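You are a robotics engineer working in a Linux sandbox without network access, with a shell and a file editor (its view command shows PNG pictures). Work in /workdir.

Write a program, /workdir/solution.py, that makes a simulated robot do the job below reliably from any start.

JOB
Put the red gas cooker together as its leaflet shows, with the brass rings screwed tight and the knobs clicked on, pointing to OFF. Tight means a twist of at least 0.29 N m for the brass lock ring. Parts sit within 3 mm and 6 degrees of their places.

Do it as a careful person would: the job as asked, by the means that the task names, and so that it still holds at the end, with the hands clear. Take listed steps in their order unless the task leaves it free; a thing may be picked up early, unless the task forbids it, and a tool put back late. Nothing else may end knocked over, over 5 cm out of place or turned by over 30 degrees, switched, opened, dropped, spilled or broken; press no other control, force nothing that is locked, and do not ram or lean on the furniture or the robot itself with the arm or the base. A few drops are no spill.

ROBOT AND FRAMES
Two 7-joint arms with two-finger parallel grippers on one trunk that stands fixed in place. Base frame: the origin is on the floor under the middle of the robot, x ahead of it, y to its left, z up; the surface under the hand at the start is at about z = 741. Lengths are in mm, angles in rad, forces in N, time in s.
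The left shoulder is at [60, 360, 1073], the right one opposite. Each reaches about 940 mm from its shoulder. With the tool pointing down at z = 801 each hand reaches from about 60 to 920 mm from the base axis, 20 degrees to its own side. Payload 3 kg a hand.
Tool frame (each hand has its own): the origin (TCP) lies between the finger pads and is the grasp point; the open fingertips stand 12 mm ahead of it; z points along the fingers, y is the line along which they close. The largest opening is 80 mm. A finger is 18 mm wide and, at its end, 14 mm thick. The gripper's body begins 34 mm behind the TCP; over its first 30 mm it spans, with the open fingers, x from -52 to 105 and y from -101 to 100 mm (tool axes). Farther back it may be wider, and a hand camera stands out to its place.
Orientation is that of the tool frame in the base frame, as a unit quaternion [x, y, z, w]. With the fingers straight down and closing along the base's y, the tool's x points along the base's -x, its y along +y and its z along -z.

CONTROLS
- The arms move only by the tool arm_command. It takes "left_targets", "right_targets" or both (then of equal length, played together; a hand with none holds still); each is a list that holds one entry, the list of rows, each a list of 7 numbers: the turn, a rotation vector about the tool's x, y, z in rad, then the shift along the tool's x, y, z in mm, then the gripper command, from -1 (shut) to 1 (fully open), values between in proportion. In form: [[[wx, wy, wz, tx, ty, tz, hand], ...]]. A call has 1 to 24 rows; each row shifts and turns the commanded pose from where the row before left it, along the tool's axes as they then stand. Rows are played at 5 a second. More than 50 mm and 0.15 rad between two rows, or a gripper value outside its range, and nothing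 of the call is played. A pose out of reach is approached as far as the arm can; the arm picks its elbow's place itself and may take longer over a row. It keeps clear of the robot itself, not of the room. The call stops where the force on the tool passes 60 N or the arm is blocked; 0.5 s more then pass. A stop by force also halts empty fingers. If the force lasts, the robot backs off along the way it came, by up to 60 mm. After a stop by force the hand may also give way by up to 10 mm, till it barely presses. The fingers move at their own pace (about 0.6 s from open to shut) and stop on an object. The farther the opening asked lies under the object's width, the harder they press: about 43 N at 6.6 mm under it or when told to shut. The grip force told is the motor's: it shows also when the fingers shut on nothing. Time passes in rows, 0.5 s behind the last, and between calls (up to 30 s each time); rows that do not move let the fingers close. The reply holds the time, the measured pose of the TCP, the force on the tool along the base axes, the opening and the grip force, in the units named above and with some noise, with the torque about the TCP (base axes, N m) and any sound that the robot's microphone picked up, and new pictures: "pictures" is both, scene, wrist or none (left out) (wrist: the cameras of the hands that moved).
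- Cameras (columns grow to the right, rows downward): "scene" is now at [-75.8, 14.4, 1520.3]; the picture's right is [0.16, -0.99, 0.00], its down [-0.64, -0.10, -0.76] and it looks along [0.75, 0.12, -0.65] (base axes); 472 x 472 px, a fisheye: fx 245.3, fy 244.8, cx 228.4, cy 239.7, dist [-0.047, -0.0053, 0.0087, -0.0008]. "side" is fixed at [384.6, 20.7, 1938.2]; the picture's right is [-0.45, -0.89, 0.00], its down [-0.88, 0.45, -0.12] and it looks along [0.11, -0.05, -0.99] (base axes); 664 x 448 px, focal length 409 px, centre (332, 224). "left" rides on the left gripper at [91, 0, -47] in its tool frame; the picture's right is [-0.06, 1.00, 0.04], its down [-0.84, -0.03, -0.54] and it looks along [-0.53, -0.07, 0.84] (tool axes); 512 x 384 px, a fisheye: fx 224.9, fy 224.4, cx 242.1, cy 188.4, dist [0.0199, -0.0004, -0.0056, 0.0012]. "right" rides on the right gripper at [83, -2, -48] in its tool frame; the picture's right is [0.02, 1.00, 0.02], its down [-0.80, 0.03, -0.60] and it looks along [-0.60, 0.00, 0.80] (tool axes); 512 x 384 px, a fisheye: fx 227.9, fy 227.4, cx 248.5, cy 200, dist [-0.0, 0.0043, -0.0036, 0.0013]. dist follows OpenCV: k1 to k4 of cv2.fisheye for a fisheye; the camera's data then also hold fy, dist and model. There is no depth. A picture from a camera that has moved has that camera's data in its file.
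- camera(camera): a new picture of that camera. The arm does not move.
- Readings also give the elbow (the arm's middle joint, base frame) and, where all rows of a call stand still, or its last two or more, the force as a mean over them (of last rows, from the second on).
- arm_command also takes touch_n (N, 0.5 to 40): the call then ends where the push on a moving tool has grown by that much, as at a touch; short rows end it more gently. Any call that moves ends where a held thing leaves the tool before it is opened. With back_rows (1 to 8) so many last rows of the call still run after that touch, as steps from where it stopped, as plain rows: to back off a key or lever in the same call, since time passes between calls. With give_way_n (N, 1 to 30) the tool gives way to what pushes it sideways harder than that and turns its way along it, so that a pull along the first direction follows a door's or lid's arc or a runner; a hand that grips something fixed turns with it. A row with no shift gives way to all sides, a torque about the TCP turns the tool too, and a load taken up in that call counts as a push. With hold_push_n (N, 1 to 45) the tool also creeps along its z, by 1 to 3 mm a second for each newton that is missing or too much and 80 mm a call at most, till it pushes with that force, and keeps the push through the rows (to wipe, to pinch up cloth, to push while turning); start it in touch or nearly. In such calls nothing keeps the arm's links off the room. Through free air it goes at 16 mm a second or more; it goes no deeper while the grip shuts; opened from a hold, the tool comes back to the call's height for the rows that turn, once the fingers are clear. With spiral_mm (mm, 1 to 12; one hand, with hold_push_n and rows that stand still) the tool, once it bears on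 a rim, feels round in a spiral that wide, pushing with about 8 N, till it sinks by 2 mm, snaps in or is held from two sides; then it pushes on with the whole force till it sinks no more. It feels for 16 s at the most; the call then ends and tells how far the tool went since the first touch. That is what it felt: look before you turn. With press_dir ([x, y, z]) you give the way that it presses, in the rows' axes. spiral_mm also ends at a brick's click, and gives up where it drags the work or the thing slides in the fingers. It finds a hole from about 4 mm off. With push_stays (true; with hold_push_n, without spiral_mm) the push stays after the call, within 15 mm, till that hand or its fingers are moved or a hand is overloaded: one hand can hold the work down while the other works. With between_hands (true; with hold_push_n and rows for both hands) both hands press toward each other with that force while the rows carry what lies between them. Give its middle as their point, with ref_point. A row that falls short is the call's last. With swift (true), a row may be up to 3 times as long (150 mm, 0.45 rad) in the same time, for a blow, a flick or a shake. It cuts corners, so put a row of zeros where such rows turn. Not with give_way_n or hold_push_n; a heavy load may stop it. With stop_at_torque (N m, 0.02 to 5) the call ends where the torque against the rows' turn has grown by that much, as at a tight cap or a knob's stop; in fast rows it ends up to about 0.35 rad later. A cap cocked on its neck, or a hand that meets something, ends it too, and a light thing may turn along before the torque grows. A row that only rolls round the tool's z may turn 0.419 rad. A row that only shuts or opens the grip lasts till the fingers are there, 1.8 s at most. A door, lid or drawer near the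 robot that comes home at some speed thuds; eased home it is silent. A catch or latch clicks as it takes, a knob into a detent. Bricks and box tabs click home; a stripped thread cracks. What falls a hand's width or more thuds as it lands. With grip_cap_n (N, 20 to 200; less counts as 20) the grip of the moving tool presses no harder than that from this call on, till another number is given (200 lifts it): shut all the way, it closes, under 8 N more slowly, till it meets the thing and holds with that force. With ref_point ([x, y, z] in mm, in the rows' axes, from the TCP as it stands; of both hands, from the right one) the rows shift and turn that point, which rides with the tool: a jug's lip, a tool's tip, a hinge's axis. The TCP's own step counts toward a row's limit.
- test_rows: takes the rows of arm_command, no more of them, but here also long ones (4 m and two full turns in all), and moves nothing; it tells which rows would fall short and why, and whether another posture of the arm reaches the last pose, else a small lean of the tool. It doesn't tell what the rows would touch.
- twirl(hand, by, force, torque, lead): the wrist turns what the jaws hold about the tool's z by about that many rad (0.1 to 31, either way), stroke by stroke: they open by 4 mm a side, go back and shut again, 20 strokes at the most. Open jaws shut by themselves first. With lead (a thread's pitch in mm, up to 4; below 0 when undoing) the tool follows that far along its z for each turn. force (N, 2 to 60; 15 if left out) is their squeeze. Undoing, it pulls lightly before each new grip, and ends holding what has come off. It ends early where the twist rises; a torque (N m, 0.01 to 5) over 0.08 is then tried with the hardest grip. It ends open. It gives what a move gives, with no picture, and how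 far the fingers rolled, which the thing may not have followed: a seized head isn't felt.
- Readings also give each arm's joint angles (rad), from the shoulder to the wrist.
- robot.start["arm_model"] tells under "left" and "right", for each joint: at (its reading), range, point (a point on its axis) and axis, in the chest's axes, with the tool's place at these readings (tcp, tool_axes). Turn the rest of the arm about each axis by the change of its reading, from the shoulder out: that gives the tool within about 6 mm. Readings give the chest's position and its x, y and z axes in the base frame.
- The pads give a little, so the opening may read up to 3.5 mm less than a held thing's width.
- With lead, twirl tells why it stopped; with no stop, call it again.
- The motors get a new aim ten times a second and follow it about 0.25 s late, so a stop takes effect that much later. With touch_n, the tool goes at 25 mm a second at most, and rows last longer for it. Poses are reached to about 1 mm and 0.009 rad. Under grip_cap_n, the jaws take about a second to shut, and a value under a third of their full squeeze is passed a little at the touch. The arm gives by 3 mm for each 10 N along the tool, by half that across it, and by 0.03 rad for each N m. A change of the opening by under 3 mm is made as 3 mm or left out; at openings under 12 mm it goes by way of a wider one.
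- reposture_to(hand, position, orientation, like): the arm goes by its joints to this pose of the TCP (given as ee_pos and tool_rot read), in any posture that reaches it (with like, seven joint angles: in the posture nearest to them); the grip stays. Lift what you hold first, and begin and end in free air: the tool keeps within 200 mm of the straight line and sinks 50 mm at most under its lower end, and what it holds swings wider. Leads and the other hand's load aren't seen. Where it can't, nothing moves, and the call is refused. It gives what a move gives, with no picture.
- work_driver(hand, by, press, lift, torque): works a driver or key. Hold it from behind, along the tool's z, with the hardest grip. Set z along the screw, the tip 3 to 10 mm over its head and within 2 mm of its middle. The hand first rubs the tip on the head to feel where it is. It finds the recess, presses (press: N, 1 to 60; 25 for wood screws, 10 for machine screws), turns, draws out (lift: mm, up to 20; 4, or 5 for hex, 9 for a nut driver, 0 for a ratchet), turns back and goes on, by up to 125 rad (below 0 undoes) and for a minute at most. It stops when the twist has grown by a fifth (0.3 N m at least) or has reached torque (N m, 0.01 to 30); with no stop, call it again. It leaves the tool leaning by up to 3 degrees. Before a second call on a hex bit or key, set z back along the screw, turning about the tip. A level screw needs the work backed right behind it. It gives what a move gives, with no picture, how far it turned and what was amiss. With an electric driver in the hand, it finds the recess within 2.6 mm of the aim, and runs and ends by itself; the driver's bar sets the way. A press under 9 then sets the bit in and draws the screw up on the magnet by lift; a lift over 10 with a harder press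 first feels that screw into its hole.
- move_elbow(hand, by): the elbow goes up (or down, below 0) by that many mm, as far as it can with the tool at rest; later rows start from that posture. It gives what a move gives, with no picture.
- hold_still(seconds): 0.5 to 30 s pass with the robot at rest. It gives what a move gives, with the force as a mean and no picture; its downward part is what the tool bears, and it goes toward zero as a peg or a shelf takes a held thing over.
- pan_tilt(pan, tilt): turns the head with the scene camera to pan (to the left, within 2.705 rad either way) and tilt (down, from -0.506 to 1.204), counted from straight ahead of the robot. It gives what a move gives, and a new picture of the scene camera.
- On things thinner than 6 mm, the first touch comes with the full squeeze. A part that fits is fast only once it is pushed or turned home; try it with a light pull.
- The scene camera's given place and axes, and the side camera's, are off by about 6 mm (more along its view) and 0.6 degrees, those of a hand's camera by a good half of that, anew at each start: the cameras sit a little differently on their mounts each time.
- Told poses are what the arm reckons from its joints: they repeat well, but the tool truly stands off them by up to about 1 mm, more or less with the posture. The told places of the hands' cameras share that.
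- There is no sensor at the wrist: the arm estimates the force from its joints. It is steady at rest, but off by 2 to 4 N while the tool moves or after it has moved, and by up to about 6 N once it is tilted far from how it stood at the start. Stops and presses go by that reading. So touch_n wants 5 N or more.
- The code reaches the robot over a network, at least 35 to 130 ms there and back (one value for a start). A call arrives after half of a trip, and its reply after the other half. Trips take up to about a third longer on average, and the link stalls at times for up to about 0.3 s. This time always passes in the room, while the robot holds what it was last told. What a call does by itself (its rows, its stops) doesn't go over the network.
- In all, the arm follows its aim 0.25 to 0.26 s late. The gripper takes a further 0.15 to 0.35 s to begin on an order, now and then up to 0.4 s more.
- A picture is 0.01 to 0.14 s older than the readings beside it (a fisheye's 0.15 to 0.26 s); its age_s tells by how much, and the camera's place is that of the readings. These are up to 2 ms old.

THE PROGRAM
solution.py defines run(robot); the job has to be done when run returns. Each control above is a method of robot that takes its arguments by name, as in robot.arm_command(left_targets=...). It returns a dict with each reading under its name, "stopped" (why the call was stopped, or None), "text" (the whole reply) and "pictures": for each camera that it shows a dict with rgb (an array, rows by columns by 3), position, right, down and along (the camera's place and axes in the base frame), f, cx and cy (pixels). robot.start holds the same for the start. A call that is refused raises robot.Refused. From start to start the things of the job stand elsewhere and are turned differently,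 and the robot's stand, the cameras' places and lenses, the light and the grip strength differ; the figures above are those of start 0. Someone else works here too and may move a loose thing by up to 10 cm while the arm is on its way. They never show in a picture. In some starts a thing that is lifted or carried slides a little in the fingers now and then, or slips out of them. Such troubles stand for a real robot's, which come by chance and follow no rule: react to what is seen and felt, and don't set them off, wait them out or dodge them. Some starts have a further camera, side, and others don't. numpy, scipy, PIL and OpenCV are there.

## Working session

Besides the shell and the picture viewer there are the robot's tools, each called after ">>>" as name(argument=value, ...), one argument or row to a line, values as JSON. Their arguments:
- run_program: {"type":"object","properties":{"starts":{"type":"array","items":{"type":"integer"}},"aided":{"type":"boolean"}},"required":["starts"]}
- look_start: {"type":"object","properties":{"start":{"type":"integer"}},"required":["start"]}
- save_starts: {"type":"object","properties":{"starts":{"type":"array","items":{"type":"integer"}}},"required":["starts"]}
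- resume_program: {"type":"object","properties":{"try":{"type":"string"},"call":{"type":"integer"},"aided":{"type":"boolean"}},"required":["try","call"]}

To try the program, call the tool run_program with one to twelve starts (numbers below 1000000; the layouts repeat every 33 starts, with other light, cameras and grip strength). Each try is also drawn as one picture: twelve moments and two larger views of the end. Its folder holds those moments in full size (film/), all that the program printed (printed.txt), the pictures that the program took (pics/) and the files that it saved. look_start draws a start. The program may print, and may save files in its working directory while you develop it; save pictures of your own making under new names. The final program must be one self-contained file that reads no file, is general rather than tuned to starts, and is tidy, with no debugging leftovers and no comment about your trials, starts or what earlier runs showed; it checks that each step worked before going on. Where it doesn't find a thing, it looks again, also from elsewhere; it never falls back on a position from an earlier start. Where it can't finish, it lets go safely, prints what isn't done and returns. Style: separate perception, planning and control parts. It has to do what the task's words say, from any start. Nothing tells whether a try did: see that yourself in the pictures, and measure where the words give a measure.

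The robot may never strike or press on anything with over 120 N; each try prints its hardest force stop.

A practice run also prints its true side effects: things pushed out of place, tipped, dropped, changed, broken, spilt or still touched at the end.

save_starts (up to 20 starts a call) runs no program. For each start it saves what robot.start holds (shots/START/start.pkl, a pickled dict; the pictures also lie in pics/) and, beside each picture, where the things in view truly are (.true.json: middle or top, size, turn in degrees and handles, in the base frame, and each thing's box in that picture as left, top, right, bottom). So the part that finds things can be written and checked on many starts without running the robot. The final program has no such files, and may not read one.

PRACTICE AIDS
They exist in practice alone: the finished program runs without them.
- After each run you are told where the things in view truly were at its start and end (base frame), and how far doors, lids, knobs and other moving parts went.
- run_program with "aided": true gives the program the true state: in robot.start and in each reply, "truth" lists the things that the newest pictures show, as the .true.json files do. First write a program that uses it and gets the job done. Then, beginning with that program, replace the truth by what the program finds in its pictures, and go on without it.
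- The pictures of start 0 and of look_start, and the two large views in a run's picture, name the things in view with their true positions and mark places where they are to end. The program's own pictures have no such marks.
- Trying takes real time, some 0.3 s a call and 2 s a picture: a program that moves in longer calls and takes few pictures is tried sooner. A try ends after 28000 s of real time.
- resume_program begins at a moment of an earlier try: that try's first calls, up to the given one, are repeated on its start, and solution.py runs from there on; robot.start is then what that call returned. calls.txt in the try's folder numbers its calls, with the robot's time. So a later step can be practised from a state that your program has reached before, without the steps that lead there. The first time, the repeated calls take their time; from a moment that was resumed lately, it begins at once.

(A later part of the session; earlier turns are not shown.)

```bash
cd /workdir && cat src/d_planning.py
```

```text
# ======================================================================================================
# Planning
# ======================================================================================================

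SHOULDER = np.array([60.0, 360.0, 1073.0])
UPPER_ARM, FOREARM, HAND_LENGTH, WRIST_OFFSET = 326.0, 393.0, 207.0, 88.0
ELBOW_ROOM = 80.0
SOLID = -50.0                                     # the inner radius of a tube that has no bore


def shoulder(side):
    return SHOULDER * [1, SIDES[side], 1]


def bearing(side, points):
    """The azimuth of points as seen from a shoulder."""
    way = np.asarray(points)[..., :2] - shoulder(side)[:2]
    return np.degrees(np.arctan2(way[..., 1], way[..., 0]))


def wound(side, tools):
    """The poses with their azimuths wound into the range of that arm's wrist."""
    tools = np.array(tools, float)
    middle = bearing(side, tools) + 135 * SIDES[side]
    tools[..., 3] = middle + wrap(tools[..., 3] - middle)
    return tools


def ramp(value, easy, limit):
    return np.maximum((value - easy) / (limit - easy), 0)


def posture(side, tools):
    """The wrist's distance from the shoulder at these poses, and its bend, sideways tilt and twist."""
    along = tool_frame(tools)[..., :3, 2]
    flange = tools[..., :3] - HAND_LENGTH * along
    outward = unit((flange - shoulder(side)) * [1, 1, 0])
    forward = (outward * along).sum(-1)
    wrist = flange - shoulder(side) - WRIST_OFFSET * unit(outward - forward[..., None] * along)
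    reach = np.linalg.norm(wrist, axis=-1)
    at_wrist = np.arccos(np.clip((reach ** 2 + FOREARM ** 2 - UPPER_ARM ** 2) / (2 * reach * FOREARM), -1, 1))
    bend = 78 - np.degrees(at_wrist - np.arcsin(wrist[..., 2] / reach) + np.arctan2(forward, -along[..., 2]))
    sideways = np.degrees(np.arcsin(np.cross(outward, along)[..., 2]))
    return reach, bend, sideways, SIDES[side] * (tools[..., 3] - bearing(side, flange))


def strain(side, tools):
    """How awkward poses are for an arm: 0 is easy, and from 1 on they are out of its range."""
    reach, bend, sideways, twist = posture(side, tools)
    across = -SIDES[side] * apply(tool_frame(tools), [-HAND_LENGTH * UP])[..., 0, 1]
    return np.max([ramp(reach, 660, 714), ramp(reach, 340, 260), ramp(bend, 10, -26), ramp(twist, 5, -18),
                   ramp(twist, 260, 288), ramp(np.abs(sideways), 8, 40), ramp(across, 0, 280)], 0)


def flip_risk(side, start, goal):
    """How near the wrist comes to flipping over between two poses: 0 is safe, and from 1 on it does."""
    _, bend, sideways, _ = posture(side, shifted(np.linspace(start, goal, 12), 60 * UP))
    crossing = sideways[:-1] * sideways[1:] < 0
    return np.max(crossing * ramp(bend[1:], 5, -15))


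@dataclass
class Grip:
    tool: np.ndarray                              # the tool's pose in the part's frame
    width: float                                  # of what is between the pads
    opening: float
    cost: float

    def poses(self, side, frames):
        """The tool's poses for a part at each of these frames."""
        return wound(side, tool_pose(frames @ tool_frame(self.tool), 0))


# The wall of a bowl slopes, so the hand rolls while it takes it up: the fingertips' radius and height, and the roll.
BOWL_PINCH = [(52.8, 6.6, 14), (52.8, 9, 26), (52.8, 27, 36)]
BOWL_LEVEL = (52.6, 8.3, 40)


def bowl_pose(size, way, radius, height, roll):
    tool = pose([-size * radius, 0, size * height], -90 * way, 0, roll * way)
    return shifted(tool, -FINGERTIP * tool_frame(tool)[:3, 2])


def grips(kind, size, fitting=True):
    """The ways to hold a kind of part. Across a prong a stand may droop, so that grip will not do for fitting it."""
    def over(height, lean):
        return height + FINGERTIP * np.cos(np.radians(lean)) + 9 * abs(np.sin(np.radians(lean)))

    if kind is BOWL:
        return [Grip(bowl_pose(size, way, *BOWL_LEVEL), 2.5, 17, 0) for way in (-1, 1)]
    if kind is KNOB:
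        by_ridge = [Grip(pose([0, 0, over(14.6 * size + 2, lean)], azimuth, lean), 11.5 * size, 28, lean / 100)
                    for azimuth in (0, 180) for lean in (0, 12, 22, 32)]
        return by_ridge + [Grip(pose([0, 0, over(4, 22)], azimuth, 22), 32 * size, 48, 0.9)
                           for azimuth in (-135, -90, -45, 45, 90, 135)]
    if kind is STAND:
        along = [Grip(pose([-51.5 * size, 0, over(51 * size, lean)], azimuth, lean), 45 * size, 45 * size + 16,
                      abs(lean - 10) / 150) for azimuth in (-90, 90) for lean in (-22, -12, 0, 12, 22, 32)]
        across = [Grip(pose([-43 * size, 0, over(48 * size, lean)], azimuth, lean), 6 * size, 26, 0.8)
                  for azimuth, lean in ((0, 22), (0, 32), (180, -12), (180, -25))]
        return along if fitting else along + across
    width = 2 * size * kind.radius
    heights = {"ring": [4], "spreader": [3, 10], "cover": [2]}[kind.family]
    return [Grip(pose([0, 0, over(height, lean)], 0, lean), width, min(width + 15, 80),
                 (abs(lean - 22) + 3 * height) / 100) for height in heights for lean in (0, 12, 22, 30, 38)]


def tubes_at(frame, size, tubes):
    """Upright tubes in the room. Each is given by its foot, its inner and outer radius, and its height."""
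    return [(apply(frame, [tube[:3]])[0], *tube[3:]) for tube in size * np.array(tubes)]


def hull(part, size):
    """A part as upright tubes."""
    kind = part.kind
    if part.askew():
        points = apply(part.frame, corners(kind, size))
        foot = np.r_[(points.min(0) + points.max(0))[:2] / 2, points[:, 2].min()]
        return [(foot, SOLID, np.linalg.norm((points - foot)[:, :2], axis=1).max(), np.ptp(points[:, 2]))]
    if kind is STAND:
        legs = [(*foot, 0, SOLID, 9, kind.height) for foot in 67 * np.r_[np.eye(2), -np.eye(2)]]
        return tubes_at(part.frame, size, legs + [(0, 0, 0, SOLID, kind.radius, 24), (0, 0, 0, SOLID, 58, kind.height)])
    return tubes_at(part.frame, size, [(0, 0, 0, 53 if kind is BOWL else SOLID, kind.radius, kind.height)])


class Obstacles:
    """The things that the hand has to keep clear of, as simple shapes."""

    def __init__(self, scene, ignored=()):
        self.scene = scene
        posts = [(*socket, 0, SOLID, 8, 6) for socket in SOCKETS]
        posts += [(*spindle, 0, SOLID, 6, SPINDLE_HEIGHT) for spindle in SPINDLES.values()]
        posts += [(*burner, 0, SOLID, 15, TUBE_HEIGHT) for burner in BURNERS.values()]
        self.tubes = tubes_at(scene.cooker, scene.size, posts)
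        self.tubes += [tube for part in scene.parts if part not in ignored for tube in hull(part, scene.size)]
        self.clutter = Plan.STEP * cv2.distanceTransform((~scene.clutter).astype(np.uint8), cv2.DIST_L2, 3).clip(0, 200)

    def to_things(self, points):
        """The distance of each point from the nearest part, post or the leaflet."""
        frame, size = self.scene.leaflet
        x, y, z = np.moveaxis(apply(np.linalg.inv(frame), points), -1, 0)
        depth, half, height = size * LEAFLET_CORNER
        gaps = np.max([(z * depth - x * height) / np.hypot(depth, height), np.abs(y) - half, z - height], 0) - 14
        for foot, inner, outer, height in self.tubes:
            radius = np.hypot(points[..., 0] - foot[0], points[..., 1] - foot[1])
            sideways = np.maximum(radius - outer, inner - radius)
            gaps = np.minimum(gaps, np.maximum(sideways, points[..., 2] - foot[2] - height))
        return gaps

    def to_cooker(self, points):
        local = apply(np.linalg.inv(self.scene.cooker), points)
        return np.maximum((np.abs(local[..., :2]) - self.scene.size * COOKER_HALF).max(-1), local[..., 2])

    def to_clutter(self, points):
        cells = (points[..., :2] - Plan.POINTS[0, 0]) / Plan.STEP
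        return np.maximum(sample(self.clutter, cells[..., ::-1]), points[..., 2] - self.scene.table - CLUTTER_HEIGHT)

    def heights(self, points, margin):
        """The height of the tallest thing within a margin of each point."""
        scene = self.scene
        frame, size = scene.leaflet
        x, y, _ = np.moveaxis(apply(np.linalg.inv(frame), points), -1, 0)
        depth, half, height = size * LEAFLET_CORNER
        tops = [np.clip((x + margin) / depth, 0, 1) * height * (np.abs(y) < half + margin),
                np.where(self.to_clutter(points * [1, 1, 0]) < margin, CLUTTER_HEIGHT, 18),
                scene.on_cooker(points, margin) * scene.size * COOKER_HEIGHT]
        tops = scene.table + np.max(tops, 0)
        for foot, _, outer, height in self.tubes:
            near = np.hypot(points[..., 0] - foot[0], points[..., 1] - foot[1]) < outer + margin
            tops = np.maximum(tops, near * (foot[2] + height))
        return tops

    def crowding(self, tools, opening):
        """How near the hand comes to things at these poses: 0 is well clear, and from 1 on it may touch."""
        blocks = hand_blocks(opening)
        pads, rest = (apply(tool_frame(tools), np.concatenate(points)) for points in (blocks[:2], blocks[2:]))
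        points = np.concatenate([pads, rest], -2)
        from_cooker = self.to_cooker(pads).min(-1)
        gap = np.min([self.to_things(points).min(-1), self.to_cooker(rest).min(-1),
                      np.where(self.scene.on_cooker(tools), np.inf, from_cooker),
                      rest[..., 2].min(-1) - self.scene.table + 4], 0)
        sunk = np.minimum(from_cooker, pads[..., 2].min(-1) - self.scene.table) < -2
        return np.max([ramp(gap, 14, 2.5), ramp(self.to_clutter(points).min(-1), 14, -3), sunk], 0)


@dataclass
class Transfer:
    """A way to take a part from where it lies to a goal."""
    side: str
    grip: Grip
    pick: np.ndarray
    place: np.ndarray
    cost: float


@dataclass
class Load:
    """A part in a hand."""
    part: Part
    grip: Grip
    frame: np.ndarray                             # of the part, in the tool's axes
    pick: np.ndarray                              # the tool's pose where the part was taken


TAKING_LEANS, LAYING_LEANS = np.array([-50, -46, -42, -22, -12, 0, 20, 32]), np.array([-20, 0, 20, 40, 52, 62, 68])


def best_first(transfers):
    possible = [transfer for transfer in transfers if np.isfinite(transfer.cost)]
    return sorted(possible, key=lambda transfer: transfer.cost)


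def bowl_pinch(size, grip, pick):
    """The poses by which a bowl is taken up, from the pose that would hold it level where it lies."""
    bowl = tool_frame(pick) @ np.linalg.inv(tool_frame(grip.tool))
    steps = [bowl_pose(size, np.sign(grip.tool[5]), *step) for step in BOWL_PINCH]
    return np.array([tool_pose(bowl @ tool_frame(step), pick[3]) for step in steps])


def burden(*measures):
    """A cost from measures that are 0 when all is well and 1 at their limits."""
    return np.where(np.max(measures, 0) < 1, np.sum(np.square(measures), 0), np.inf)


@contextmanager
def supposing(part, frame):
    """Lets a part stand elsewhere for a while, to plan what comes after."""
    true_frame, part.frame = part.frame, frame
    yield
    part.frame = true_frame


class Planner:
    def __init__(self, scene):
        self.scene = scene
        self.setbacks = {side: [] for side in SIDES}

    def doubt(self, side, tools):
        """A cost for poses that are like those at which something has gone wrong."""
        return sum(0.4 * (np.abs(tools - other).max(-1) < 25) for other in self.setbacks[side])

    def obstacles(self, part):
        """The obstacles for work on a part: neither it nor what it is stacked on counts."""
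        stacked = [other for other in self.scene.parts if other.state == "fitted" and part.kind is not KNOB
                   and other.kind.family in ("ring", "spreader", "cover")]
        return Obstacles(self.scene, [part] + stacked)

    def holds(self, part, side, grip, frame, obstacles, lifting, any_yaw=False):
        """The best few poses, each with its cost, for holding a part that stands at this frame."""
        period = 10 if any_yaw else part.kind.period or 10
        tools = grip.poses(side, turned(frame, np.arange(0, 360, period)))
        strains = np.maximum(strain(side, tools), strain(side, shifted(tools, 110 * UP)))
        tools, strains = tools[strains < 1], strains[strains < 1]
        if not len(tools):
            return []
        if part.kind is BOWL and (lifting or any_yaw):
            pinches = np.array([bowl_pinch(self.scene.size, grip, tool) for tool in tools])
            strains = np.maximum(strains, strain(side, pinches[:, 0]))
            crowding = np.max([obstacles.crowding(pinches[:, i], opening)
                               for i, opening in enumerate((grip.opening, 3, 3))], 0)
        elif part.kind is BOWL:
            crowding = obstacles.crowding(shifted(tools, 3 * UP), 8)
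        else:
            crowding = obstacles.crowding(tools, grip.opening if lifting else grip.width + 10)
        costs = burden(strains, crowding) + self.doubt(side, tools)
        return [(tools[i], costs[i]) for i in np.argsort(costs)[:5:2] if np.isfinite(costs[i])]

    def transfers(self, part, goal, fitting=True):
        """The ways to move a part to a goal, best first."""
        at_start, at_goal, found = Obstacles(self.scene, [part]), self.obstacles(part), []
        for side, grip in itertools.product(SIDES, grips(part.kind, self.scene.size, fitting)):
            places = self.holds(part, side, grip, goal, at_goal, False, not fitting)
            picks = self.holds(part, side, grip, part.frame, at_start, True) if places else []
            for (pick, pick_cost), (place, place_cost) in itertools.product(picks, places):
                cost = grip.cost + pick_cost + place_cost + abs(pick[3] - place[3]) / 1500
                found.append(Transfer(side, grip, pick, place, cost + burden(flip_risk(side, pick, place))))
        return best_first(found)

    def first_move(self, places):
        """The part to begin with and the side that it goes to, so that a step's open places are filled most easily."""
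        def cost(part, side):
            return min([transfer.cost for transfer in self.transfers(part, self.scene.seat(part.kind, side))] + [5])

        moves = [(part, side) for kind, side in places for part in self.scene.loose(kind)]
        strays = [move for move in moves if move[0].askew() or move[0].frame[2, 3] > self.scene.table + 4]
        if strays:
            return min(strays, key=lambda move: cost(*move))
        totals = []
        for part, side in moves if len(moves) > 1 else []:
            totals.append(cost(part, side))
            with supposing(part, self.scene.seat(part.kind, side)):
                totals[-1] += 1.01 * sum(cost(*move) for move in moves if move[0] is not part and move[1] != side)
        return moves[np.argmin(totals) if totals else 0]

    def free_spots(self, part):
        """Places on the bare table between the arms where a part can be set down, roomiest first."""
        scene, obstacles = self.scene, self.obstacles(part)
        spots = lattice(np.arange(400, 681, 20), np.arange(-260, 261, 20), [scene.table])
        room = np.min([obstacles.to_things(spots), obstacles.to_cooker(spots), obstacles.to_clutter(spots)], 0)
        room -= scene.size * part.kind.radius
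        remoteness = np.linalg.norm(spots[:, :2] - [520, 0], axis=1)
        worth = np.where(room > 8, np.minimum(room, 45) - 0.08 * remoteness, -np.inf)
        while np.isfinite(worth.max()):
            spot = spots[worth.argmax()]
            yield spot
            worth[np.linalg.norm(spots - spot, axis=1) < 70] = -np.inf

    def in_the_way(self, part):
        """The loose parts that stand close to a part, nearest first."""
        def gap(other):
            return np.linalg.norm((scene.middle(other) - scene.middle(part))[:2]) - other.kind.radius - part.kind.radius

        scene = self.scene
        others = [other for other in scene.parts if other is not part and other.state == "loose" and not other.askew()]
        return sorted((other for other in others if gap(other) < ELBOW_ROOM), key=gap)

    def relays(self, part, seat):
        """The ways to move a part to a free place from which it can go to its seat, best first."""
        found = []
        spots = (spot for spot in self.free_spots(part) if np.linalg.norm(spot - part.frame[:3, 3]) > ELBOW_ROOM)
        for spot in itertools.islice(spots, 4):
            for turn in (0, -40, 40) if part.kind.period else (0,):
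                goal = upright(spot, yaw_of(seat) + turn)
                with supposing(part, goal):
                    onward = self.transfers(part, seat)
                for transfer in self.transfers(part, goal, fitting=False)[:3] if onward else []:
                    transfer.cost += onward[0].cost
                    found.append(transfer)
        return best_first(found)

    def tumbles(self, part):
        """The ways to take a part by its round side, however it lies, and set it down more nearly upright.

        A cover does not stay on its side, so it has to be turned over in one go. The hand can lean far enough
        for that only at the cooker's edge; a cover that lies upside down is laid there first.
        """
        scene, obstacles, found = self.scene, Obstacles(self.scene, [part]), []
        width = 2 * scene.size * part.kind.radius
        middle = scene.waist(part)
        spots = list(itertools.islice(self.free_spots(part), 3))
        if part.kind.family == "cover" and tilt_of(part.frame) > 140:
            spots += list(apply(scene.cooker, scene.size * np.array(list(LEDGES.values()))))
        for side in SIDES:
            picks = lattice([0], [0], [0, 3, 6, 9, 12], np.arange(0, 360, 10), TAKING_LEANS, span(30, 10))
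            picks = wound(side, shifted(picks, middle))
            axes = part.frame[:3, 2] @ tool_frame(picks)[:, :3, :3]
            usable = (np.abs(axes[:, 1]) < 0.3) & (strain(side, picks) < 1)
            picks, axes = picks[usable], axes[usable]
            if not len(picks):
                continue
            costs = burden(strain(side, picks), 0.9 * obstacles.crowding(picks, width + 12)) + self.doubt(side, picks)
            costs += 2 * np.abs(axes[:, 1]) + ((picks[:, 2] - middle[2]) / 14) ** 2 + np.abs(picks[:, 5]) / 80
            tilts = np.abs(wrap(np.degrees(np.arctan2(axes[:, :1], -axes[:, 2:])) - LAYING_LEANS)).min(1)
            for i in np.argsort(costs + tilts / 50)[:20:4]:
                grip = Grip(tool_pose(np.linalg.inv(part.frame) @ tool_frame(picks[i]), 0), width, width + 12, 0)
                for spot in spots if np.isfinite(costs[i]) else []:
                    place, cost = self.laying(part, side, grip, picks[i], spot, obstacles)
                    found.append(Transfer(side, grip, picks[i], place, costs[i] + cost))
        return best_first(found)

    def laying(self, part, side, grip, pick, spot, obstacles):
        """The best pose, and its cost, for letting go of a part just over a spot so that it tips upright."""
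        held = np.linalg.inv(tool_frame(grip.tool))
        tools = lattice([0], [0], [0], np.arange(0, 360, 15), LAYING_LEANS, [0])
        frames, blocks = tool_frame(tools), hand_blocks(grip.opening)
        bodies = (apply(held, corners(part.kind, self.scene.size)), 0), (blocks[0], 2), (np.concatenate(blocks[4:]), 8)
        tools[:, 2] = np.max([gap - apply(frames, points)[..., 2].min(1) for points, gap in bodies], 0)
        tools = wound(side, shifted(tools, spot))
        flips = [flip_risk(side, pick, tool) for tool in tools]
        costs = burden(strain(side, tools), obstacles.crowding(tools, grip.opening), flips) + self.doubt(side, tools)
        tilts = tilt_of(frames @ held)
        costs += tilts / 50 + (tools[:, 4] / 75) ** 4 + np.abs(tools[:, 3] - pick[3]) / 1500
        costs += 4 * (tilts < 170) + 0.6 if self.scene.on_cooker(spot) else (tilts - part.kind.tipping).clip(0) / 8
        return tools[costs.argmin()], costs.min()

    def strokes(self, ring, azimuths):
        """The ways to turn a ring on its tube, best first. Each stroke turns clockwise from pick to place."""
        obstacles, found = self.obstacles(ring), []
        for side, grip in itertools.product(SIDES, grips(RING, self.scene.size)):
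            tools = grip.poses(side, turned(self.scene.seat(RING, ring.side), np.arange(0, 360, 5)))
            tools = tools[np.argsort(-tools[:, 3])]
            costs = burden(strain(side, tools), 0.9 * obstacles.crowding(tools, grip.width + 10))
            costs += self.doubt(side, tools)
            options = []
            for first, count in itertools.product(range(len(tools)), (7, 9, 12, 15, 18, 24, 30)):
                if first + count < len(tools):
                    cost = costs[first:first + count + 1].max() + 15 / count
                    cost += abs(tools[first, 3] - azimuths[side]) / 1500
                    options.append(Transfer(side, grip, tools[first], tools[first + count], cost))
            found.append(min(options, key=lambda stroke: stroke.cost))
        return best_first(found)

    def way_over(self, side, start, goal, load=None):
        """A way from one pose to another that passes over everything. A load is carried no higher than it need be."""
        scene = self.scene
        way = [start, goal]
        for i, end in ((1, start), (-1, goal)):
            behind = (end[:2] - scene.cooker[:2, 3]) @ scene.cooker[:2, 0] - 20
            if behind > 10 and np.linalg.norm(goal[:2] - start[:2]) > 100:
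                way.insert(i, shifted(end, -behind * scene.cooker[:3, 0]))
        way = between(way, 25 if load else 35, 8)
        overreach = (posture(side, way)[0] - 690).clip(0)
        way[1:-1, :2] += (overreach[:, None] * unit(shoulder(side)[:2] - way[:, :2]))[1:-1]
        body, margin = np.concatenate(hand_blocks(80)), 32
        if load:
            held = apply(load.frame, corners(load.part.kind, scene.size))
            body = np.concatenate(hand_blocks(load.grip.width) + [held])
            margin = 10 + 0.2 * load.part.kind.radius
            way[1:-1, 2] = min(start[2], goal[2])
        points = apply(tool_frame(way), body)
        tops = Obstacles(scene, [load.part] if load else []).heights(points, margin)
        heights = maximum_filter1d(way[:, 2] + (tops + margin - points[..., 2]).max(1), 3).clip(way[:, 2])
        way[:, 2] = np.minimum(np.maximum.accumulate(heights), np.maximum.accumulate(heights[::-1])[::-1])
        return [*way, goal]


def within_reach(side, tool):
    """The pose, drawn toward the middle of the arm's reach as far as the arm needs."""
    for _ in range(60):
        outward = (tool[:3] - shoulder(side)) * [1, 1, 0]
        excess = np.linalg.norm(outward) - 540
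        if strain(side, tool) < 0.6 or abs(excess) < 60:
            break
        tool = shifted(tool, -10 * np.sign(excess) * unit(outward))
    return tool


def nearer_side(spot):
    return min(SIDES, key=lambda side: np.linalg.norm(spot[:3] - shoulder(side)))


def rest_pose(side):
    return pose([430, 480 * SIDES[side], 1060], 180 * SIDES[side])


SURVEY_SHIFTS = [(0, 0, 0), (30, 45, -30), (-10, -45, -15)]


def survey_poses(side):
    """Poses from which a hand's camera sees its half of the table."""
    sign = SIDES[side]
    return [pose([x, y * sign, 1030], azimuth * sign)
            for x, y, azimuth in ((470, 400, 180), (470, 100, 180), (720, 120, 170), (760, 380, 180))]


def look_poses(side, spot, z):
    """Poses at about height z from which a hand's camera sees a spot from three sides."""
    back = (shoulder(side) - spot) * [1, 1, 0]
    slant = np.interp(np.linalg.norm(back), [480, 680], [0, 30])
    return [within_reach(side, pose(np.r_[spot[:2], z - lean / 2] + 2.3 * lean * unit(back),
                                    bearing(side, spot) + turn * SIDES[side], lean))
            for turn, lean in ((180, 0), (90, 0), (15, slant))]


def second_look(side, spot, z, azimuth):
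    """A pose from which a spot shows from another side than from this azimuth."""
    return min(look_poses(side, spot, z), key=lambda tool: abs(abs(tool[3] - azimuth) - 115))


def feeling_pose(cooker):
    """A hand, and its pose with the fingertips on a bare spot of the cooker's top."""
    poses = {side: pose(apply(cooker, [np.add(LEDGES[side], [11, 0, FINGERTIP])])[0], 150 * sign)
             for side, sign in SIDES.items()}
    return min(poses.items(), key=lambda entry: np.linalg.norm(entry[1][:3] - shoulder(entry[0])))
```

```bash
cd /workdir && cat src/e_control.py src/b_shapes.py
```

```text
# ======================================================================================================
# Control
# ======================================================================================================

SOFT_GRIP, FULL_GRIP = 26, 200
TOUCH, BUMP = 8, 20


class Trouble(Exception):
    """Something did not go as it should."""


class Arm:
    """One arm with its hand and camera. aim is the pose that it was last told."""

    def __init__(self, robot, side):
        self.robot, self.side, self.reply = robot, side, robot.start
        self.opening = 80.0
        self.heard = ""
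        self.aim = self.wound_pose()

    def read(self, name):
        return np.array(self.reply[f"{self.side}_{name}"], float)

    def frame(self):
        return motion(np.r_[self.read("ee_pos"), Rotation.from_quat(self.read("tool_rot")).as_rotvec(degrees=True)])

    def pose(self):
        return tool_pose(self.frame(), self.aim[3])

    def wound_pose(self):
        joints = np.degrees(self.read("joint angles"))
        return tool_pose(self.frame(), SIDES[self.side] * (180 + joints[6] - joints[0] - joints[2]))

    def width(self):
        return float(self.read("grip_width"))

    def force(self):
        return float(np.linalg.norm(self.read("ft_force")))

    def twist(self):
        return float(self.read("torque")[2])

    def targets(self, poses):
        """The rows that lead from the first of the poses through the others."""
        frames = tool_frame(poses)
        steps = np.linalg.inv(frames[:-1]) @ frames[1:]
        turns = Rotation.from_matrix(steps[:, :3, :3]).as_rotvec()
        rows = np.c_[turns, steps[:, :3, 3], np.full(len(steps), self.opening / 40 - 1)]
        return {self.side + "_targets": [rows.tolist()]}

    def reaches(self, *way):
        turning = np.abs(np.diff([self.aim, *way], axis=0))[:, 3:].sum()
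        poses = between([self.aim, *way], 1000, max(20, turning / (23 - len(way))))
        try:
            return "every row is in reach" in self.robot.test_rows(**self.targets(poses))["text"]
        except self.robot.Refused:
            return False

    def move(self, *way, step=40, turn=8, **options):
        """Moves along the way. Gives the reason if the robot stopped early."""
        poses = between([self.aim, *way], step, turn)
        for stretch in (poses[first:first + 25] for first in range(0, len(poses) - 1, 24)):
            try:
                self.reply = self.robot.arm_command(**self.targets(stretch), **options)
            except self.robot.Refused as refusal:
                raise Trouble(f"a move was refused: {refusal}") from refusal
            self.heard += " ".join(line for line in self.reply["text"].splitlines() if line.startswith("heard"))
            self.aim, stopped = stretch[-1], self.reply["stopped"]
            if "hold_push_n" in options:
                self.aim = self.pose()
            if stopped or self.fell_short():
                self.aim = self.wound_pose()
                if not stopped:
                    raise Trouble(f"the {self.side} arm fell short of a pose")
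                if "left the tool" in stopped:
                    raise Trouble(f"a part slipped out of the {self.side} hand")
                return stopped
        return None

    def fell_short(self):
        """Whether the tool is farther from its aim than the arm's giving explains."""
        miss = np.abs(self.pose() - self.aim)
        return np.linalg.norm(miss[:3]) > 12 + 0.6 * self.force() or miss[3:].max() > 8

    def travel(self, *way, **options):
        """Moves through free air and comes to rest. The next move makes up for what this one missed by."""
        for _ in range(2):
            stopped = self.move(*way, way[-1], **options)
            if stopped:
                raise Trouble(f"the {self.side} arm was stopped: {stopped}")
            if self.force() > BUMP:
                raise Trouble(f"the {self.side} hand bears on something")
            self.aim, way = self.pose(), way[-1:]
            if np.abs(self.aim - way[0]).max() < 4:
                return
        raise Trouble(f"the {self.side} arm fell short of a pose")

    def feel(self, *way, step=2.5, force=TOUCH):
        """Moves slowly till the end of the way or a touch. Gives how far over the end it stopped."""
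        self.move(*way, step=step, touch_n=force)
        return self.pose()[2] - way[-1][2]

    def lower(self, z, **options):
        """Feels straight down to a height. Gives how far over it the tool stopped."""
        return self.feel(shifted(self.aim, min(z - self.aim[2], 0) * UP), **options)

    def feel_round(self):
        """Bears down lightly and feels round in a small spiral till the held part sinks in."""
        down = -self.frame()[2, :3]
        self.move(self.aim, self.aim, hold_push_n=TOUCH, spiral_mm=3.5, press_dir=down.tolist())

    def grip(self, opening, force=FULL_GRIP):
        self.opening = min(opening, 80)
        self.move(self.aim, grip_cap_n=force)

    def shot(self):
        picture = self.robot.camera(camera=self.side)["pictures"][self.side]
        return Shot(self.side, picture, self.frame(), self.width())

    def wrist_flipped(self):
        return abs(self.read("joint angles")[4]) > 2

    def elbow_aside(self):
        joints = self.read("joint angles")
        return abs(joints[2]) > 0.7 or abs(joints[4]) > 0.5

    def reposture(self, tool):
        """Goes by the joints to a pose, with the elbow over the line from the shoulder to the hand."""
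        swing = SIDES[self.side] * np.radians(bearing(self.side, tool))
        like = [swing, -0.5, 0, 2.6, 0, 1.1, swing + np.radians(SIDES[self.side] * tool[3] - 180)]
        turn = Rotation.from_matrix(tool_frame(tool)[:3, :3]).as_quat()
        with suppress(self.robot.Refused):
            self.reply = self.robot.reposture_to(hand=self.side, position=tool[:3].tolist(),
                                                 orientation=turn.tolist(), like=[*map(float, like)])
        self.aim = self.wound_pose()


# ======================================================================================================
# Shapes of the kit (at its nominal size; the true size is measured) and of the hand
# ======================================================================================================
# An outline is an array of edge points, each with its place, the edge's direction and two directions that
# both have to face the camera for the edge to show. A part's frame stands at the middle of its foot. The
# cooker's frame stands at the middle of its top, with x toward the OFF marks and y toward the large burner.


def circle(radius, z, shows="all", centre=(0, 0)):
    angles = np.linspace(0, 2 * np.pi, int(np.clip(2.4 * radius, 16, 84)), endpoint=False) + 0.04
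    out = np.c_[np.cos(angles), np.sin(angles), 0 * angles]
    facing = {"all": 0 * out + UP, "near": out, "far": -out}[shows]
    return np.stack([radius * out + [*centre, z], np.cross(UP, out), facing, facing], 1)


def line(start, end, facing=UP, count=6):
    points = np.linspace(start, end, count + 2)[1:-1]
    return np.stack(np.broadcast_arrays(points, unit(np.subtract(end, start)), facing, facing), 1)


def drum(radius, low, high, centre=(0, 0)):
    return np.r_[circle(radius, low, "near", centre), circle(radius, high, "far", centre)]


def sized(outline, size):
    return outline * [[size], [1], [1], [1]]


def moved(outline, frame):
    return outline @ frame[:3, :3].T + np.outer([1, 0, 0, 0], frame[:3, 3])


def seen_from(direction, outline):
    return np.concatenate([outline[:, :3], 0 * outline[:, 3:] + direction], 1)


def skyline(start, end, face, other_face, count):
    """The edge between two faces, which shows where just one of them does."""
    return np.concatenate([seen_from(-sign * np.array(other_face), line(start, end, sign * np.array(face), count))
                           for sign in (-1, 1)])


KNOB_SKIRT = drum(16, 0, 14.6)


def knob_outline():
    parts = [KNOB_SKIRT[(KNOB_SKIRT[:, 0, 2] == 0) | (np.abs(KNOB_SKIRT[:, 0, 1]) > 6)]]
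    parts += [line([2.5, y, 27], [14.5, y, 27], count=8) for y in (-1.9, 1.9)]
    parts += [line([x, -1.9, 27], [x, 1.9, 27], count=3) for x in (2.5, 14.5)]
    parts += [line([-15, -5, 26.6], [-15, 5, 26.6], [1, 0, 0], 4)]
    return np.concatenate(parts)


def stand_outline():
    prong = [line([29, -2.5, z], [29, 2.5, z], [facing, 0, 0], 2) for z, facing in ((62.5, 1), (54.5, -1))]
    for side in (-1, 1):
        prong += [line([29, 3 * side, 62.5], [74, 3 * side, 62.5], [0, -side, 0], 12),
                  line([29, 3 * side, 54.5], [68, 3 * side, 54.5], [0, side, 0], 12)]
    prongs = [np.concatenate(prong) @ upright([0, 0, 0], 90 * i)[:3, :3] for i in range(4)]
    return np.concatenate(prongs + [circle(68.2, 22), circle(73.2, 22)])


@dataclass(frozen=True)
class Kind:
    name: str
    family: str
    radius: float
    height: float
    colour: str
    seat: float                                   # height of its foot over the cooker's top, once fitted
    rims: tuple                                   # a height, and the radii of the circles that show best there
    outline: np.ndarray = field(compare=False)
    period: float = 0                             # the turn after which it looks the same; 0 if it is round
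    barrel: float = 0                             # the height of its round side, if the fingers can span that
    hollow: float = 0                             # the radius of the recess in its underside
    tilts: tuple = ((0, 50),)                     # the ranges of tilt in which it may lie after a fall
    tipping: float = 180                          # let go at a larger tilt than this, it may fall on its head
    faintness: float = 0                          # how much worse than the others it may match, on a grey table


def spreader(size, radius):
    outline = np.r_[circle(radius, 18), circle(radius, 0, "near"), circle(12.4, 18, "near"), circle(12, 22, "far")]
    return Kind(size + " flame spreader", "spreader", radius, 23, "steel", 20.6, (18, radius, 12.4), outline,
                barrel=18, hollow=16.5, tilts=((0, 50), (60, 110), (130, 180)), tipping=97, faintness=0.1)


def cover(size, radius):
    return Kind(size + " burner cover", "cover", radius, 12, "black", 37.8, (5, radius), drum(radius, 0, 9),
                barrel=9, hollow=14, tilts=((0, 35), (35, 80), (100, 180)), tipping=69)


BOWL = Kind("drip bowl", "bowl", 59, 14, "any", 0, (13.5, 58.8, 55.2),
            np.r_[circle(58.8, 13.3), circle(55.2, 13.8), circle(46.4, 2.4, "far"), circle(16.5, 2.4)])
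RING = Kind("lock ring", "ring", 22.3, 14, "brass", 2.6, (14, 22.2, 16.4),
            np.r_[drum(22.2, 0, 14), circle(16.4, 14)], barrel=14, hollow=16.4, tilts=((0, 45), (45, 90)))
KNOB = Kind("knob", "knob", 16, 27, "black", 3, (9, 16.5), knob_outline(), 360, barrel=14.6, hollow=5,
            tilts=((0, 40), (75, 105), (115, 145), (165, 180)))
STAND = Kind("pot stand", "stand", 74.5, 63, "any", 0, (22, 68.2, 73.2), stand_outline(), 90)
SPREADERS = {"left": spreader("large", 28.7), "right": spreader("small", 21.4)}
COVERS = {"left": cover("large", 28.9), "right": cover("small", 21.5)}

# The leaflet's steps, in order. Each fills two places; a place is a kind of part and the side that it goes to.
STEPS = [[(kinds[side] if isinstance(kinds, dict) else kinds, side) for side in SIDES]
         for kinds in (BOWL, RING, SPREADERS, COVERS, KNOB, STAND)]
PLACES = [place for step in STEPS for place in step]


def flipped(kind, size=1.0):
    """The move that turns a part over while its round side stays in place."""
    return motion([0, 0, size * kind.barrel, 180, 0, 0])


def all_round(kind):
    """The outline of a part that may lie any way up."""
    if not kind.barrel:
        return kind.outline
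    ends = np.r_[circle(kind.radius, kind.barrel), circle(kind.radius, 0, "near")]
    top = [ends] + [circle(radius, kind.barrel) for radius in kind.rims[2:]]
    parts = [seen_from(UP, np.concatenate(top)),
             moved(seen_from(UP, np.r_[ends, circle(kind.hollow, kind.barrel)]), flipped(kind))]
    faces = [1, 0.213, 0], [1, -0.213, 0]
    side = skyline([kind.radius, 0, 0], [kind.radius, 0, kind.barrel], *faces, int(kind.barrel / 2))
    parts += [moved(side, upright([0, 0, 0], yaw)) for yaw in range(0, 360, 24)]
    for sign in (-1, 1) if kind is KNOB else ():
        parts += [skyline([-15, 5.8 * sign, 27], [15, 5.8 * sign, 27], UP, [0, sign, 0], 15),
                  skyline([15 * sign, -5.8, 27], [15 * sign, 5.8, 27], UP, [sign, 0, 0], 5)]
        parts += [skyline([15 * sign, y, 17], [15 * sign, y, 27], [0, y, 0], [sign, 0, 0], 5) for y in (-5.8, 5.8)]
    return np.concatenate(parts)


ROUGH_TABLE = 741.0
SIZES = 1 + span(0.1, 0.02)
CLUTTER_HEIGHT = 45.0
COOKER_HALF = np.array([100.0, 180.0])
COOKER_HEIGHT = 56.0
TUBE_HEIGHT = 29.8
THREAD_LENGTH = 13.0
SPINDLE_HEIGHT = 13.0
BURNERS = {side: (20, 90 * sign) for side, sign in SIDES.items()}
SPINDLES = {side: (-74, 40 * sign) for side, sign in SIDES.items()}
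SOCKETS = [np.add(burner, corner) for burner in BURNERS.values() for corner in 50.2 * lattice([-1, 1], [-1, 1])]
SOCKET_OUTLINE = np.concatenate([drum(8, 0, 5.8, socket) for socket in SOCKETS])
COOKER_OUTLINE = np.concatenate(
    [SOCKET_OUTLINE] + [drum(8.4, 0, 2.8, spindle) for spindle in SPINDLES.values()]
    + [circle(radius, TUBE_HEIGHT, "all", burner) for burner in BURNERS.values() for radius in (9, 14.8)])
COOKER_RIM = np.concatenate([line([*COOKER_HALF * [x, y], 0], [*COOKER_HALF * [-y, x], 0], count=90)
                             for x, y in lattice([-1, 1], [-1, 1])])
LEDGES = {side: (-82, 117 * sign, 0) for side, sign in SIDES.items()}     # bare spots at the front of its top

# The leaflet leans back behind the cooker; its frame stands at the middle of its lower edge.
LEAFLET_CORNER = np.array([140.0, 210.0, 263.0])
LEAFLET_OUTLINE = np.concatenate(
    [line(LEAFLET_CORNER * a, LEAFLET_CORNER * b, [-2, 0, 1], count) for a, b, count in
     (([0, 1, 0], [1, 1, 1], 14), ([0, -1, 0], [1, -1, 1], 14), ([0, -1, 0], [0, 1, 0], 8))])

FINGERTIP = 12.3


def block(low, high, step):
    """Points that fill a box."""
    return lattice(*[np.linspace(a, b, int(abs(b - a) / step) + 2) for a, b in zip(low, high)])


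def solids(kind):
    """A part as convex pieces, each given by its corners."""
    def disc(radius, z):
        return circle(radius, z)[:, 0]

    if kind is STAND:
        pieces = [(block((29, -3, 54.5), (74, 3, 62.5), 99), 90), (block((68, -3, 0), (74, 3, 62.5), 99), 90),
                  (block((67.5, -10, 19), (73.5, 10, 25), 99), 15)]
        return [apply(upright([0, 0, 0], yaw), piece) for piece, step in pieces for yaw in range(0, 360, step)]
    if kind is KNOB:
        return [np.r_[disc(16, 0), disc(16, 14.6)], block((-15, -5.8, 14.6), (15, 5.8, 27), 99)]
    if kind is BOWL:
        return [np.r_[disc(47, 0), disc(kind.radius, kind.height)]]
    return [np.r_[disc(kind.radius, 0), disc(kind.radius, kind.barrel), disc(12, kind.height)]]


def corners(kind, size):
    return size * np.concatenate(solids(kind))


def hand_blocks(opening):
    """The hand as boxes of points in the tool frame: the fingers, the body, its plug and the camera."""
    half = opening / 2
    fingers = [block((-9, s * half, -6), (9, s * (half + 14), FINGERTIP), 7) for s in (-1, 1)]
    fingers += [block((-11, s * (half + 7), -37), (11, s * (half + 27), -12), 9) for s in (-1, 1)]
    return fingers + [block((-27, -101, -60), (27, 101, -36), 12), block((-52, -16, -84), (-30, 16, -44), 12),
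                      block((62, -24, -66), (105, 24, -33), 12)]
```

```bash
cd /workdir && cat dev/story.py dev/data.py dev/log.py dev/drops.py dev/show.sh dev/sum.sh; ls runs | head -50; df -h /workdir | tail -1
```

```text
from data import *
import re, itertools
def vec(s): return np.array(s.split(),float)
short={'is not where it was':'gone','fell short of a pose':'short','was not found':'NOTFOUND','no hand can take':'NOHAND','met something':'met','fingers missed':'missed','bears on':'bears','slipped':'SLIP','over its seat':'stop','on its seat':'notseat','in the hand':'nothand','was stopped':'STOPPED'}
for f in sorted(glob.glob(f'/workdir/runs/{sys.argv[1]}/log.txt')):
    run=f.split('/')[-2]; n=0; out=[]; name=''; need=False; lines=[]; kind0=''
    for l in open(f):
        if l.startswith('   shot'): n=int(l.split()[1])
        if l.startswith('PICK'):
            name=' '.join(l[5:l.index('[')].split()[:-1])
            if name.split()[-1]!=kind0: lines.append((kind0,out)); out=[]; kind0=name.split()[-1]
            out.append('p')
        if l.startswith('  FORGET'): need=True; name=l[9:l.index('[')].strip()
        if need and 'STOCK' in l:
            T={}
            for k in range(n-7,n+1):
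                sh,sc,t=rec(run,k)
                if sh.tool[2,3]>980: T.update({tuple(u['centre']):u for u in t if u['name'].endswith(name)})
            if sh.tool[2,3]>980:
                others=[sc.middle(p) for p in sc.parts if p.kind.name==name]; need=False
                T=sorted(T.values(),key=lambda t:-min([np.linalg.norm(t['centre']-o) for o in others]+[1e3]))
                if T: t=T[0]; c=np.array(t['centre']); out.append('#%d@%.0f,%.0f,%.0f/T%d'%(n,*S.apply(np.linalg.inv(sc.cooker),[c])[0],t['tilt']))
                else: out.append('#%d@?'%n); c=np.zeros(3)
        if l.startswith('IDENT'):
            m=re.search(r'\] \[([^]]*)\] (T\d+) (\w+)',l)
            out.append('I%d(e%.0f,%s%s)'%(n,np.linalg.norm(vec(m.group(1))-c),m.group(2),',fit'*(m.group(3)=='fitted')) if m else 'i')
        if l.startswith('TROUBLE'): out.append('DROP' if 'dropped' in l else 'COOKER' if 'cooker is' in l else next((v for k,v in short.items() if k in l),l[8:40].strip()))
        if l.startswith(('SKIP','CRASH')): out.append(l[:5].strip())
    for k,o in lines+[(kind0,out)]:
        if set(o)-{'p'}: print(run[-2:],k[:5],' '.join(a+(str(m) if m>1 else '') for a,g in itertools.groupby(o) for m in [len(list(g))])[:int(sys.argv[2]) if sys.argv[2:] else 330])
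import pickle,glob,sys; sys.path.insert(0,'/workdir')
from camlib import *
def data(s): return pickle.load(open(sorted(glob.glob(f'/workdir/runs/*_start{s}/data.pkl'))[-1],'rb'))
import sol as S, time
np.set_printoptions(suppress=True,linewidth=200)
def shots(D,key): return [S.Shot(h,p,S.tool_frame(q),80) for h,p,q in D[key]]
def truths(D,name): return [t for t in D['truth'] if t['name'].endswith(name)]
def draw(v,items,f=2,mask=True):
    im=gam(np.asarray(v.lens['rgb']),0.7).copy()
    im=cv2.resize(im,None,fx=f,fy=f,interpolation=cv2.INTER_CUBIC)
    if mask:
        cs=cv2.findContours(cv2.resize(v.clear,None,fx=f,fy=f,interpolation=0),cv2.RETR_LIST,cv2.CHAIN_APPROX_NONE)[0]; cv2.drawContours(im,cs,-1,(0,255,255),1)
    for o,F in items:
        px,n,fa,sh=v.trace(o,v.from_base@F)
        for u in px[sh]: cv2.circle(im,(int(round((u[0]+.5)*f-.5)),int(round((u[1]+.5)*f-.5))),1 if f>=2 else 0,(0,255,0),-1)
    return im
KINDS={k.name:k for k,_ in S.PLACES}
def rec(run,n):
    d=pickle.load(open(f'/workdir/runs/{run}/s{n:03d}.pkl','rb')); h,p,T,o=d['shot']; p['rgb']=cv2.imdecode(p['rgb'],1); st=d['scene']; sc=None
    if st:
        sc=S.Scene(st['cooker'],st['size'],st['mounts']); sc.leaflet=st['leaflet']; sc.parts=[S.Part(KINDS[a],b,c,e) for a,b,c,e in st['parts']]
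    return S.Shot(h,p,T,o),sc,d['truth']
def events(pattern,tag):
    for f in sorted(glob.glob(f'/workdir/runs/{pattern}/log.txt')):
        n=0; pick=''
        for l in open(f):
            if l.startswith('   shot'): n=int(l.split()[1])
            if l.startswith('PICK'): pick=l
            if l.strip().startswith(tag): yield f.split('/')[-2],n,pick,l
def true_of(T,name,p):
    T=[t for t in T if t['name'].endswith(name)]
    return min(T,key=lambda t:np.linalg.norm(np.array(t['centre'])-p[:3])) if T else None
import pickle, time
np.set_printoptions(suppress=True, linewidth=250, precision=1, floatmode="maxprec")
_G = {"n": 0, "truth": [], "job": None}
def _f(v): return "[" + " ".join(f"{x:.1f}" for x in np.ravel(v)) + "]"
def _x(F): return _f(np.r_[F[:3, 3], Rotation.from_matrix(F[:3, :3]).as_rotvec(degrees=True)])
def _wrap(cls, name, after, before=None):
    old = getattr(cls, name)
    def new(self, *a, **k):
        pre = before(self, *a, **k) if before else None
        out = old(self, *a, **k)
        after(self, out, pre, *a, **k)
        return out
    setattr(cls, name, new)
def _true(name, p):
    T = [t for t in _G["truth"] if t["name"].endswith(name)]
    if not T: return ""
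    t = min(T, key=lambda t: np.linalg.norm(np.array(t["centre"]) - p[:3]))
    return f"TRUE d{_f(np.r_[t['centre'][:2], t['foot_top_z'][0]] - p[:3])} yaw {t['yaw'] + 90} tilt {t['tilt']}"
def _moved(self, out, pre, *way, **k):
    e = self.pose() - way[-1]
    extra = self.reply["text"].split("head pan")[-1].split("\n", 1)[1:]
    extra = [l for l in "".join(extra).splitlines() if not l.startswith("stops so far")]
    print(f"   {self.reply['clock']:.1f} {self.side[0]} to {_f(way[-1])} e {_f(e)} F {_f(self.read('ft_force'))} Tz {self.read('torque')[2]} w {self.width()}/{self.opening:.0f}",
          {x: k[x] for x in k if x not in ("step", "turn")} or "", "q" + _f(self.read("joint angles")) if not k else "", "|".join(extra)[:160])
_wrap(Arm, "move", _moved)
class _Spy:
    def __init__(s, r): s.r = r
    def __getattr__(s, n): return getattr(s.r, n)
    def test_rows(s, **k):
        r = s.r.test_rows(**k); _G["test"] = f"{len(list(k.values())[0][0])} rows " + r["text"]; return r
_wrap(Arm, "reaches", lambda self, out, pre, *way: out or print("  UNREACHABLE", self.side, _f(way[1]), _f(way[-2]), _G["test"].replace("\n", "|")[:400]))
def _shot(self):
    r = self.robot.camera(camera=self.side); _G["truth"] = r.get("truth", []); _G["n"] += 1
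    shot = Shot(self.side, r["pictures"][self.side], self.frame(), self.width())
    sc = _G["job"].scene
    state = sc and dict(cooker=sc.cooker, size=sc.size, mounts=sc.mounts, leaflet=sc.leaflet, parts=[(p.kind.name, p.frame, p.state, p.side) for p in sc.parts])
    pickle.dump(dict(shot=(shot.side, {**shot.picture, "rgb": cv2.imencode(".png", np.asarray(shot.picture["rgb"]))[1]}, shot.tool, shot.opening), truth=_G["truth"], scene=state), open(f"s{_G['n']:03d}.pkl", "wb"))
    print("   shot", _G["n"])
    return shot
Arm.shot = _shot
_track = track
def track(*a, **k):
    out = _track(*a, **k); _G.setdefault("q", []).append(round(out[1], 2)); return out
def _q0(): _G["q"] = []
_wrap(Scene, "update_part", lambda s, out, pre, shot, part: print("  PART", part.kind.name, out, _G["q"], _x(np.linalg.inv(pre) @ part.frame), round(yaw_of(part.frame), 1), _true(part.kind.name, part.frame[:3, 3])), lambda s, shot, part: _q0() or part.frame)
_wrap(Scene, "update_cooker", lambda s, out, pre, *a, **k: print("  COOKER", out, _G["q"], _x(np.linalg.inv(pre) @ s.cooker)), lambda s, *a, **k: _q0() or s.cooker)
_wrap(Scene, "held_frame", lambda s, out, pre, shot, kind, exp, *a: print("  HELD", _G["q"], out is not None and _x(np.linalg.inv(exp) @ out) + f" tilt {tilt_of(shot.tool @ out):.1f}", _true(kind.name, (shot.tool @ (exp if out is None else out))[:3, 3])), lambda *a: _q0())
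_wrap(Scene, "frame_at_seat", lambda s, out, pre, shot, kind, side: print("  SEAT", kind.name, side, _G["q"], out is not None and _x(np.linalg.inv(s.seat(kind, side)) @ out), _true(kind.name, s.seat(kind, side)[:3, 3])), lambda *a: _q0())
_search = search_any_way_up
def search_any_way_up(views, known, kind, size, spots, tilts, r):
    F = _search(views, known, kind, size, spots, tilts, r); c = apply(F, [size * kind.height / 2 * UP])[0]; o = sized(all_round(kind), size)
    print("   band", tilts, f"q {match_all(o, views, F):.2f} ev {evidence(o, views, F):.0f} T{tilt_of(F):.0f}", _f(c), "colour", has_colour(views, kind, size, F)); return F
def _ident(s, out, pre, shots, kind, spots):
    T = [(_f(t["centre"]), t["tilt"]) for t in _G["truth"] if t["name"].endswith(kind.name)]
    print("IDENT", kind.name, _f(spots.mean(0)), out and f"{_f(s.middle(s.parts[-1]))} T{tilt_of(s.parts[-1].frame):.0f} {s.parts[-1].state}", "TRUE", T)
    pickle.dump(spots.astype(np.float32), open(f"spots{_G['n']:03d}.pkl", "wb"))
_wrap(Scene, "identify", _ident)
_wrap(Scene, "forget", lambda s, out, pre, part: print("  FORGET", part.kind.name, _f(s.last_seen[part.kind])))
_wrap(Scene, "take_stock", lambda s, out, pre, *a, **k: print("  STOCK missing", [k.name for k in s.missing().elements()], "size", round(s.size, 3), _x(s.cooker)))
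_wrap(Job, "pick", lambda *a: None, lambda s, part, t: print("PICK", part.kind.name, t.side, _f(t.pick), _f(t.place), round(t.cost, 2), "t", max(a.reply["clock"] for a in s.arms.values())))
_wrap(Job, "__init__", lambda s, *a: _G.update(job=s))
_wrap(Trouble, "__init__", lambda s, out, pre, *a: print("TROUBLE", *a))

import builtins
_log = open("log.txt", "w")
def print(*a):
    builtins.print(*a, file=_log, flush=True)
_run = run
def run(robot):
    import traceback
    try: _run(_Spy(robot))
    except Exception: print("CRASH", traceback.format_exc())
    builtins.print("".join(l[:110] for l in open("log.txt") if l.startswith(("TROUBLE", "CRASH", "The cooker is", "Not done")))[-500:])
import random
_R = random.Random(); _D = {"n": Counter(), "fail": Counter()}
P_DROP, P_MISS, MAXN, LATE = 0.7, 0.0, 2, 0.7
_go = Job.go
def _go2(self, goal):
    load = self.load
    if load and self.scene.on_cooker(goal) and _D["n"][load.part.kind.family] < MAXN and _R.random() < P_DROP:
        arm = self.arm; _D["n"][load.part.kind.family] += 1
        poses = between([arm.aim, *self.planner.way_over(arm.side, arm.aim, goal, load), goal], 40, 8)
        first = int(np.argmax(self.scene.on_cooker(poses, 20)))
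        i = _R.randrange(max(first - 3, 1) if _R.random() < LATE else 1, max(len(poses) - 3, first + 1, 2)); poses = poses[:i + 5]
        rows = list(arm.targets(poses).values())[0][0]
        for r in rows[i:]: r[6] = min(load.grip.width + (30 if load.part.kind is BOWL else 14), 80) / 40 - 1
        for part in ([rows[:-12], rows[-12:]] if len(rows) > 24 else [rows]):
            arm.reply = self.robot.arm_command(**{arm.side + "_targets": [part]})
        arm.aim = arm.wound_pose(); arm.opening = (rows[-1][6] + 1) * 40; arm.move(shifted(arm.aim, 25 * UP), step=4); arm.grip(0)
        print("DROP", load.part.kind.name, _f(arm.aim))
        raise Trouble("dropped " + load.part.kind.name)
    return _go(self, goal)
Job.go = _go2
_carry = Job.carry
def _carry2(self, *a):
    goal = _carry(self, *a)
    if _R.random() < P_MISS:
        a = _R.random() * 6.28; d = 2.6 * np.array([np.cos(a), np.sin(a), 0]); print("  OFFSET", _f(d)); goal = shifted(goal, d)
    return goal
Job.carry = _carry2
_fit = Job.fit_one
def _fit2(self, places):
    try: return _fit(self, places)
    except Trouble as t:
        if "not found" in str(t) or "no hand" in str(t):
            _D["fail"][places[0][0].family] += 1
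            if _D["fail"][places[0][0].family] >= 2:
                print("SKIP", places[0][0].name); self.done += places
        raise
Job.fit_one = _fit2
_wrap(Job, "__init__", lambda s, *a: _R.seed(float(sum(s.robot.start["left_ee_pos"])) + float(np.mean(s.robot.start["pictures"]["left"]["rgb"]))))
awk -v a="   shot $2" -v n=$3 '$0==a{f=1} f&&c++<n' /workdir/runs/$1/log.txt | grep -v "^   shot\|^Trouble" | sed 's/ q\[.*\]//; s/{.*}//' | cut -c1-${4:-170}; echo
cd /workdir; for r in runs/$1_*; do echo "== ${r#*_} $(grep -c ^PICK $r/log.txt) picks: $(grep -E "^(TROUBLE|CRASH|Not done|The cooker is|DROP|PICK)" $r/log.txt | awk '/^PICK/{p=$2" "$3;next}{sub("TROUBLE ","");print "("p") "$0}' | cut -c1-75 | uniq -c | sed 's/^ *1 //; s/^ *//' | head -${2:-8} | tr '\n' ';')"; done
003_start2
004_start2
005_start2
006_start2
007_start2
008_start2
009_start2
025_start45
025_start54
025_start56
025_start57
025_start58
025_start59
025_start60
025_start61
025_start62
025_start63
025_start64
025_start65
026_start54
026_start66
026_start67
026_start68
026_start69
026_start70
026_start71
026_start72
026_start73
026_start74
027_start40
027_start52
027_start54
027_start75
027_start76
027_start77
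027_start78
027_start79
027_start80
027_start81
027_start82
027_start83
028_start66
028_start67
028_start69
028_start70
028_start71
028_start73
028_start84
028_start85
028_start86
/dev/vda        252G  8.1G   74G  10% /
```

```bash
cd /workdir/dev && python story.py '031_start111*' 200 | tail -90
```

```text
11 bowl p DROP #23@-37,-238,-49/T0 I26(e1,T0) p DROP #35@31,-366,-25/T0 p2
11 ring p DROP #53@-66,-114,6/T0 I56(e1,T0) p2
11 sprea p DROP #75@-152,-85,-44/T0 p DROP #84@-175,-26,-49/T0 I87(e53,T91) p #96@-214,105,-45/T0 p2
11 cover p DROP #113@-186,-38,-50/T0 p the large burner cover lies upsi #122@-168,14,-50/T180 p the large burner cover lies upsi #131@-168,14,-50/T180 p the large burner cover lies upsi #140@-168,14,-50/T180 p
```

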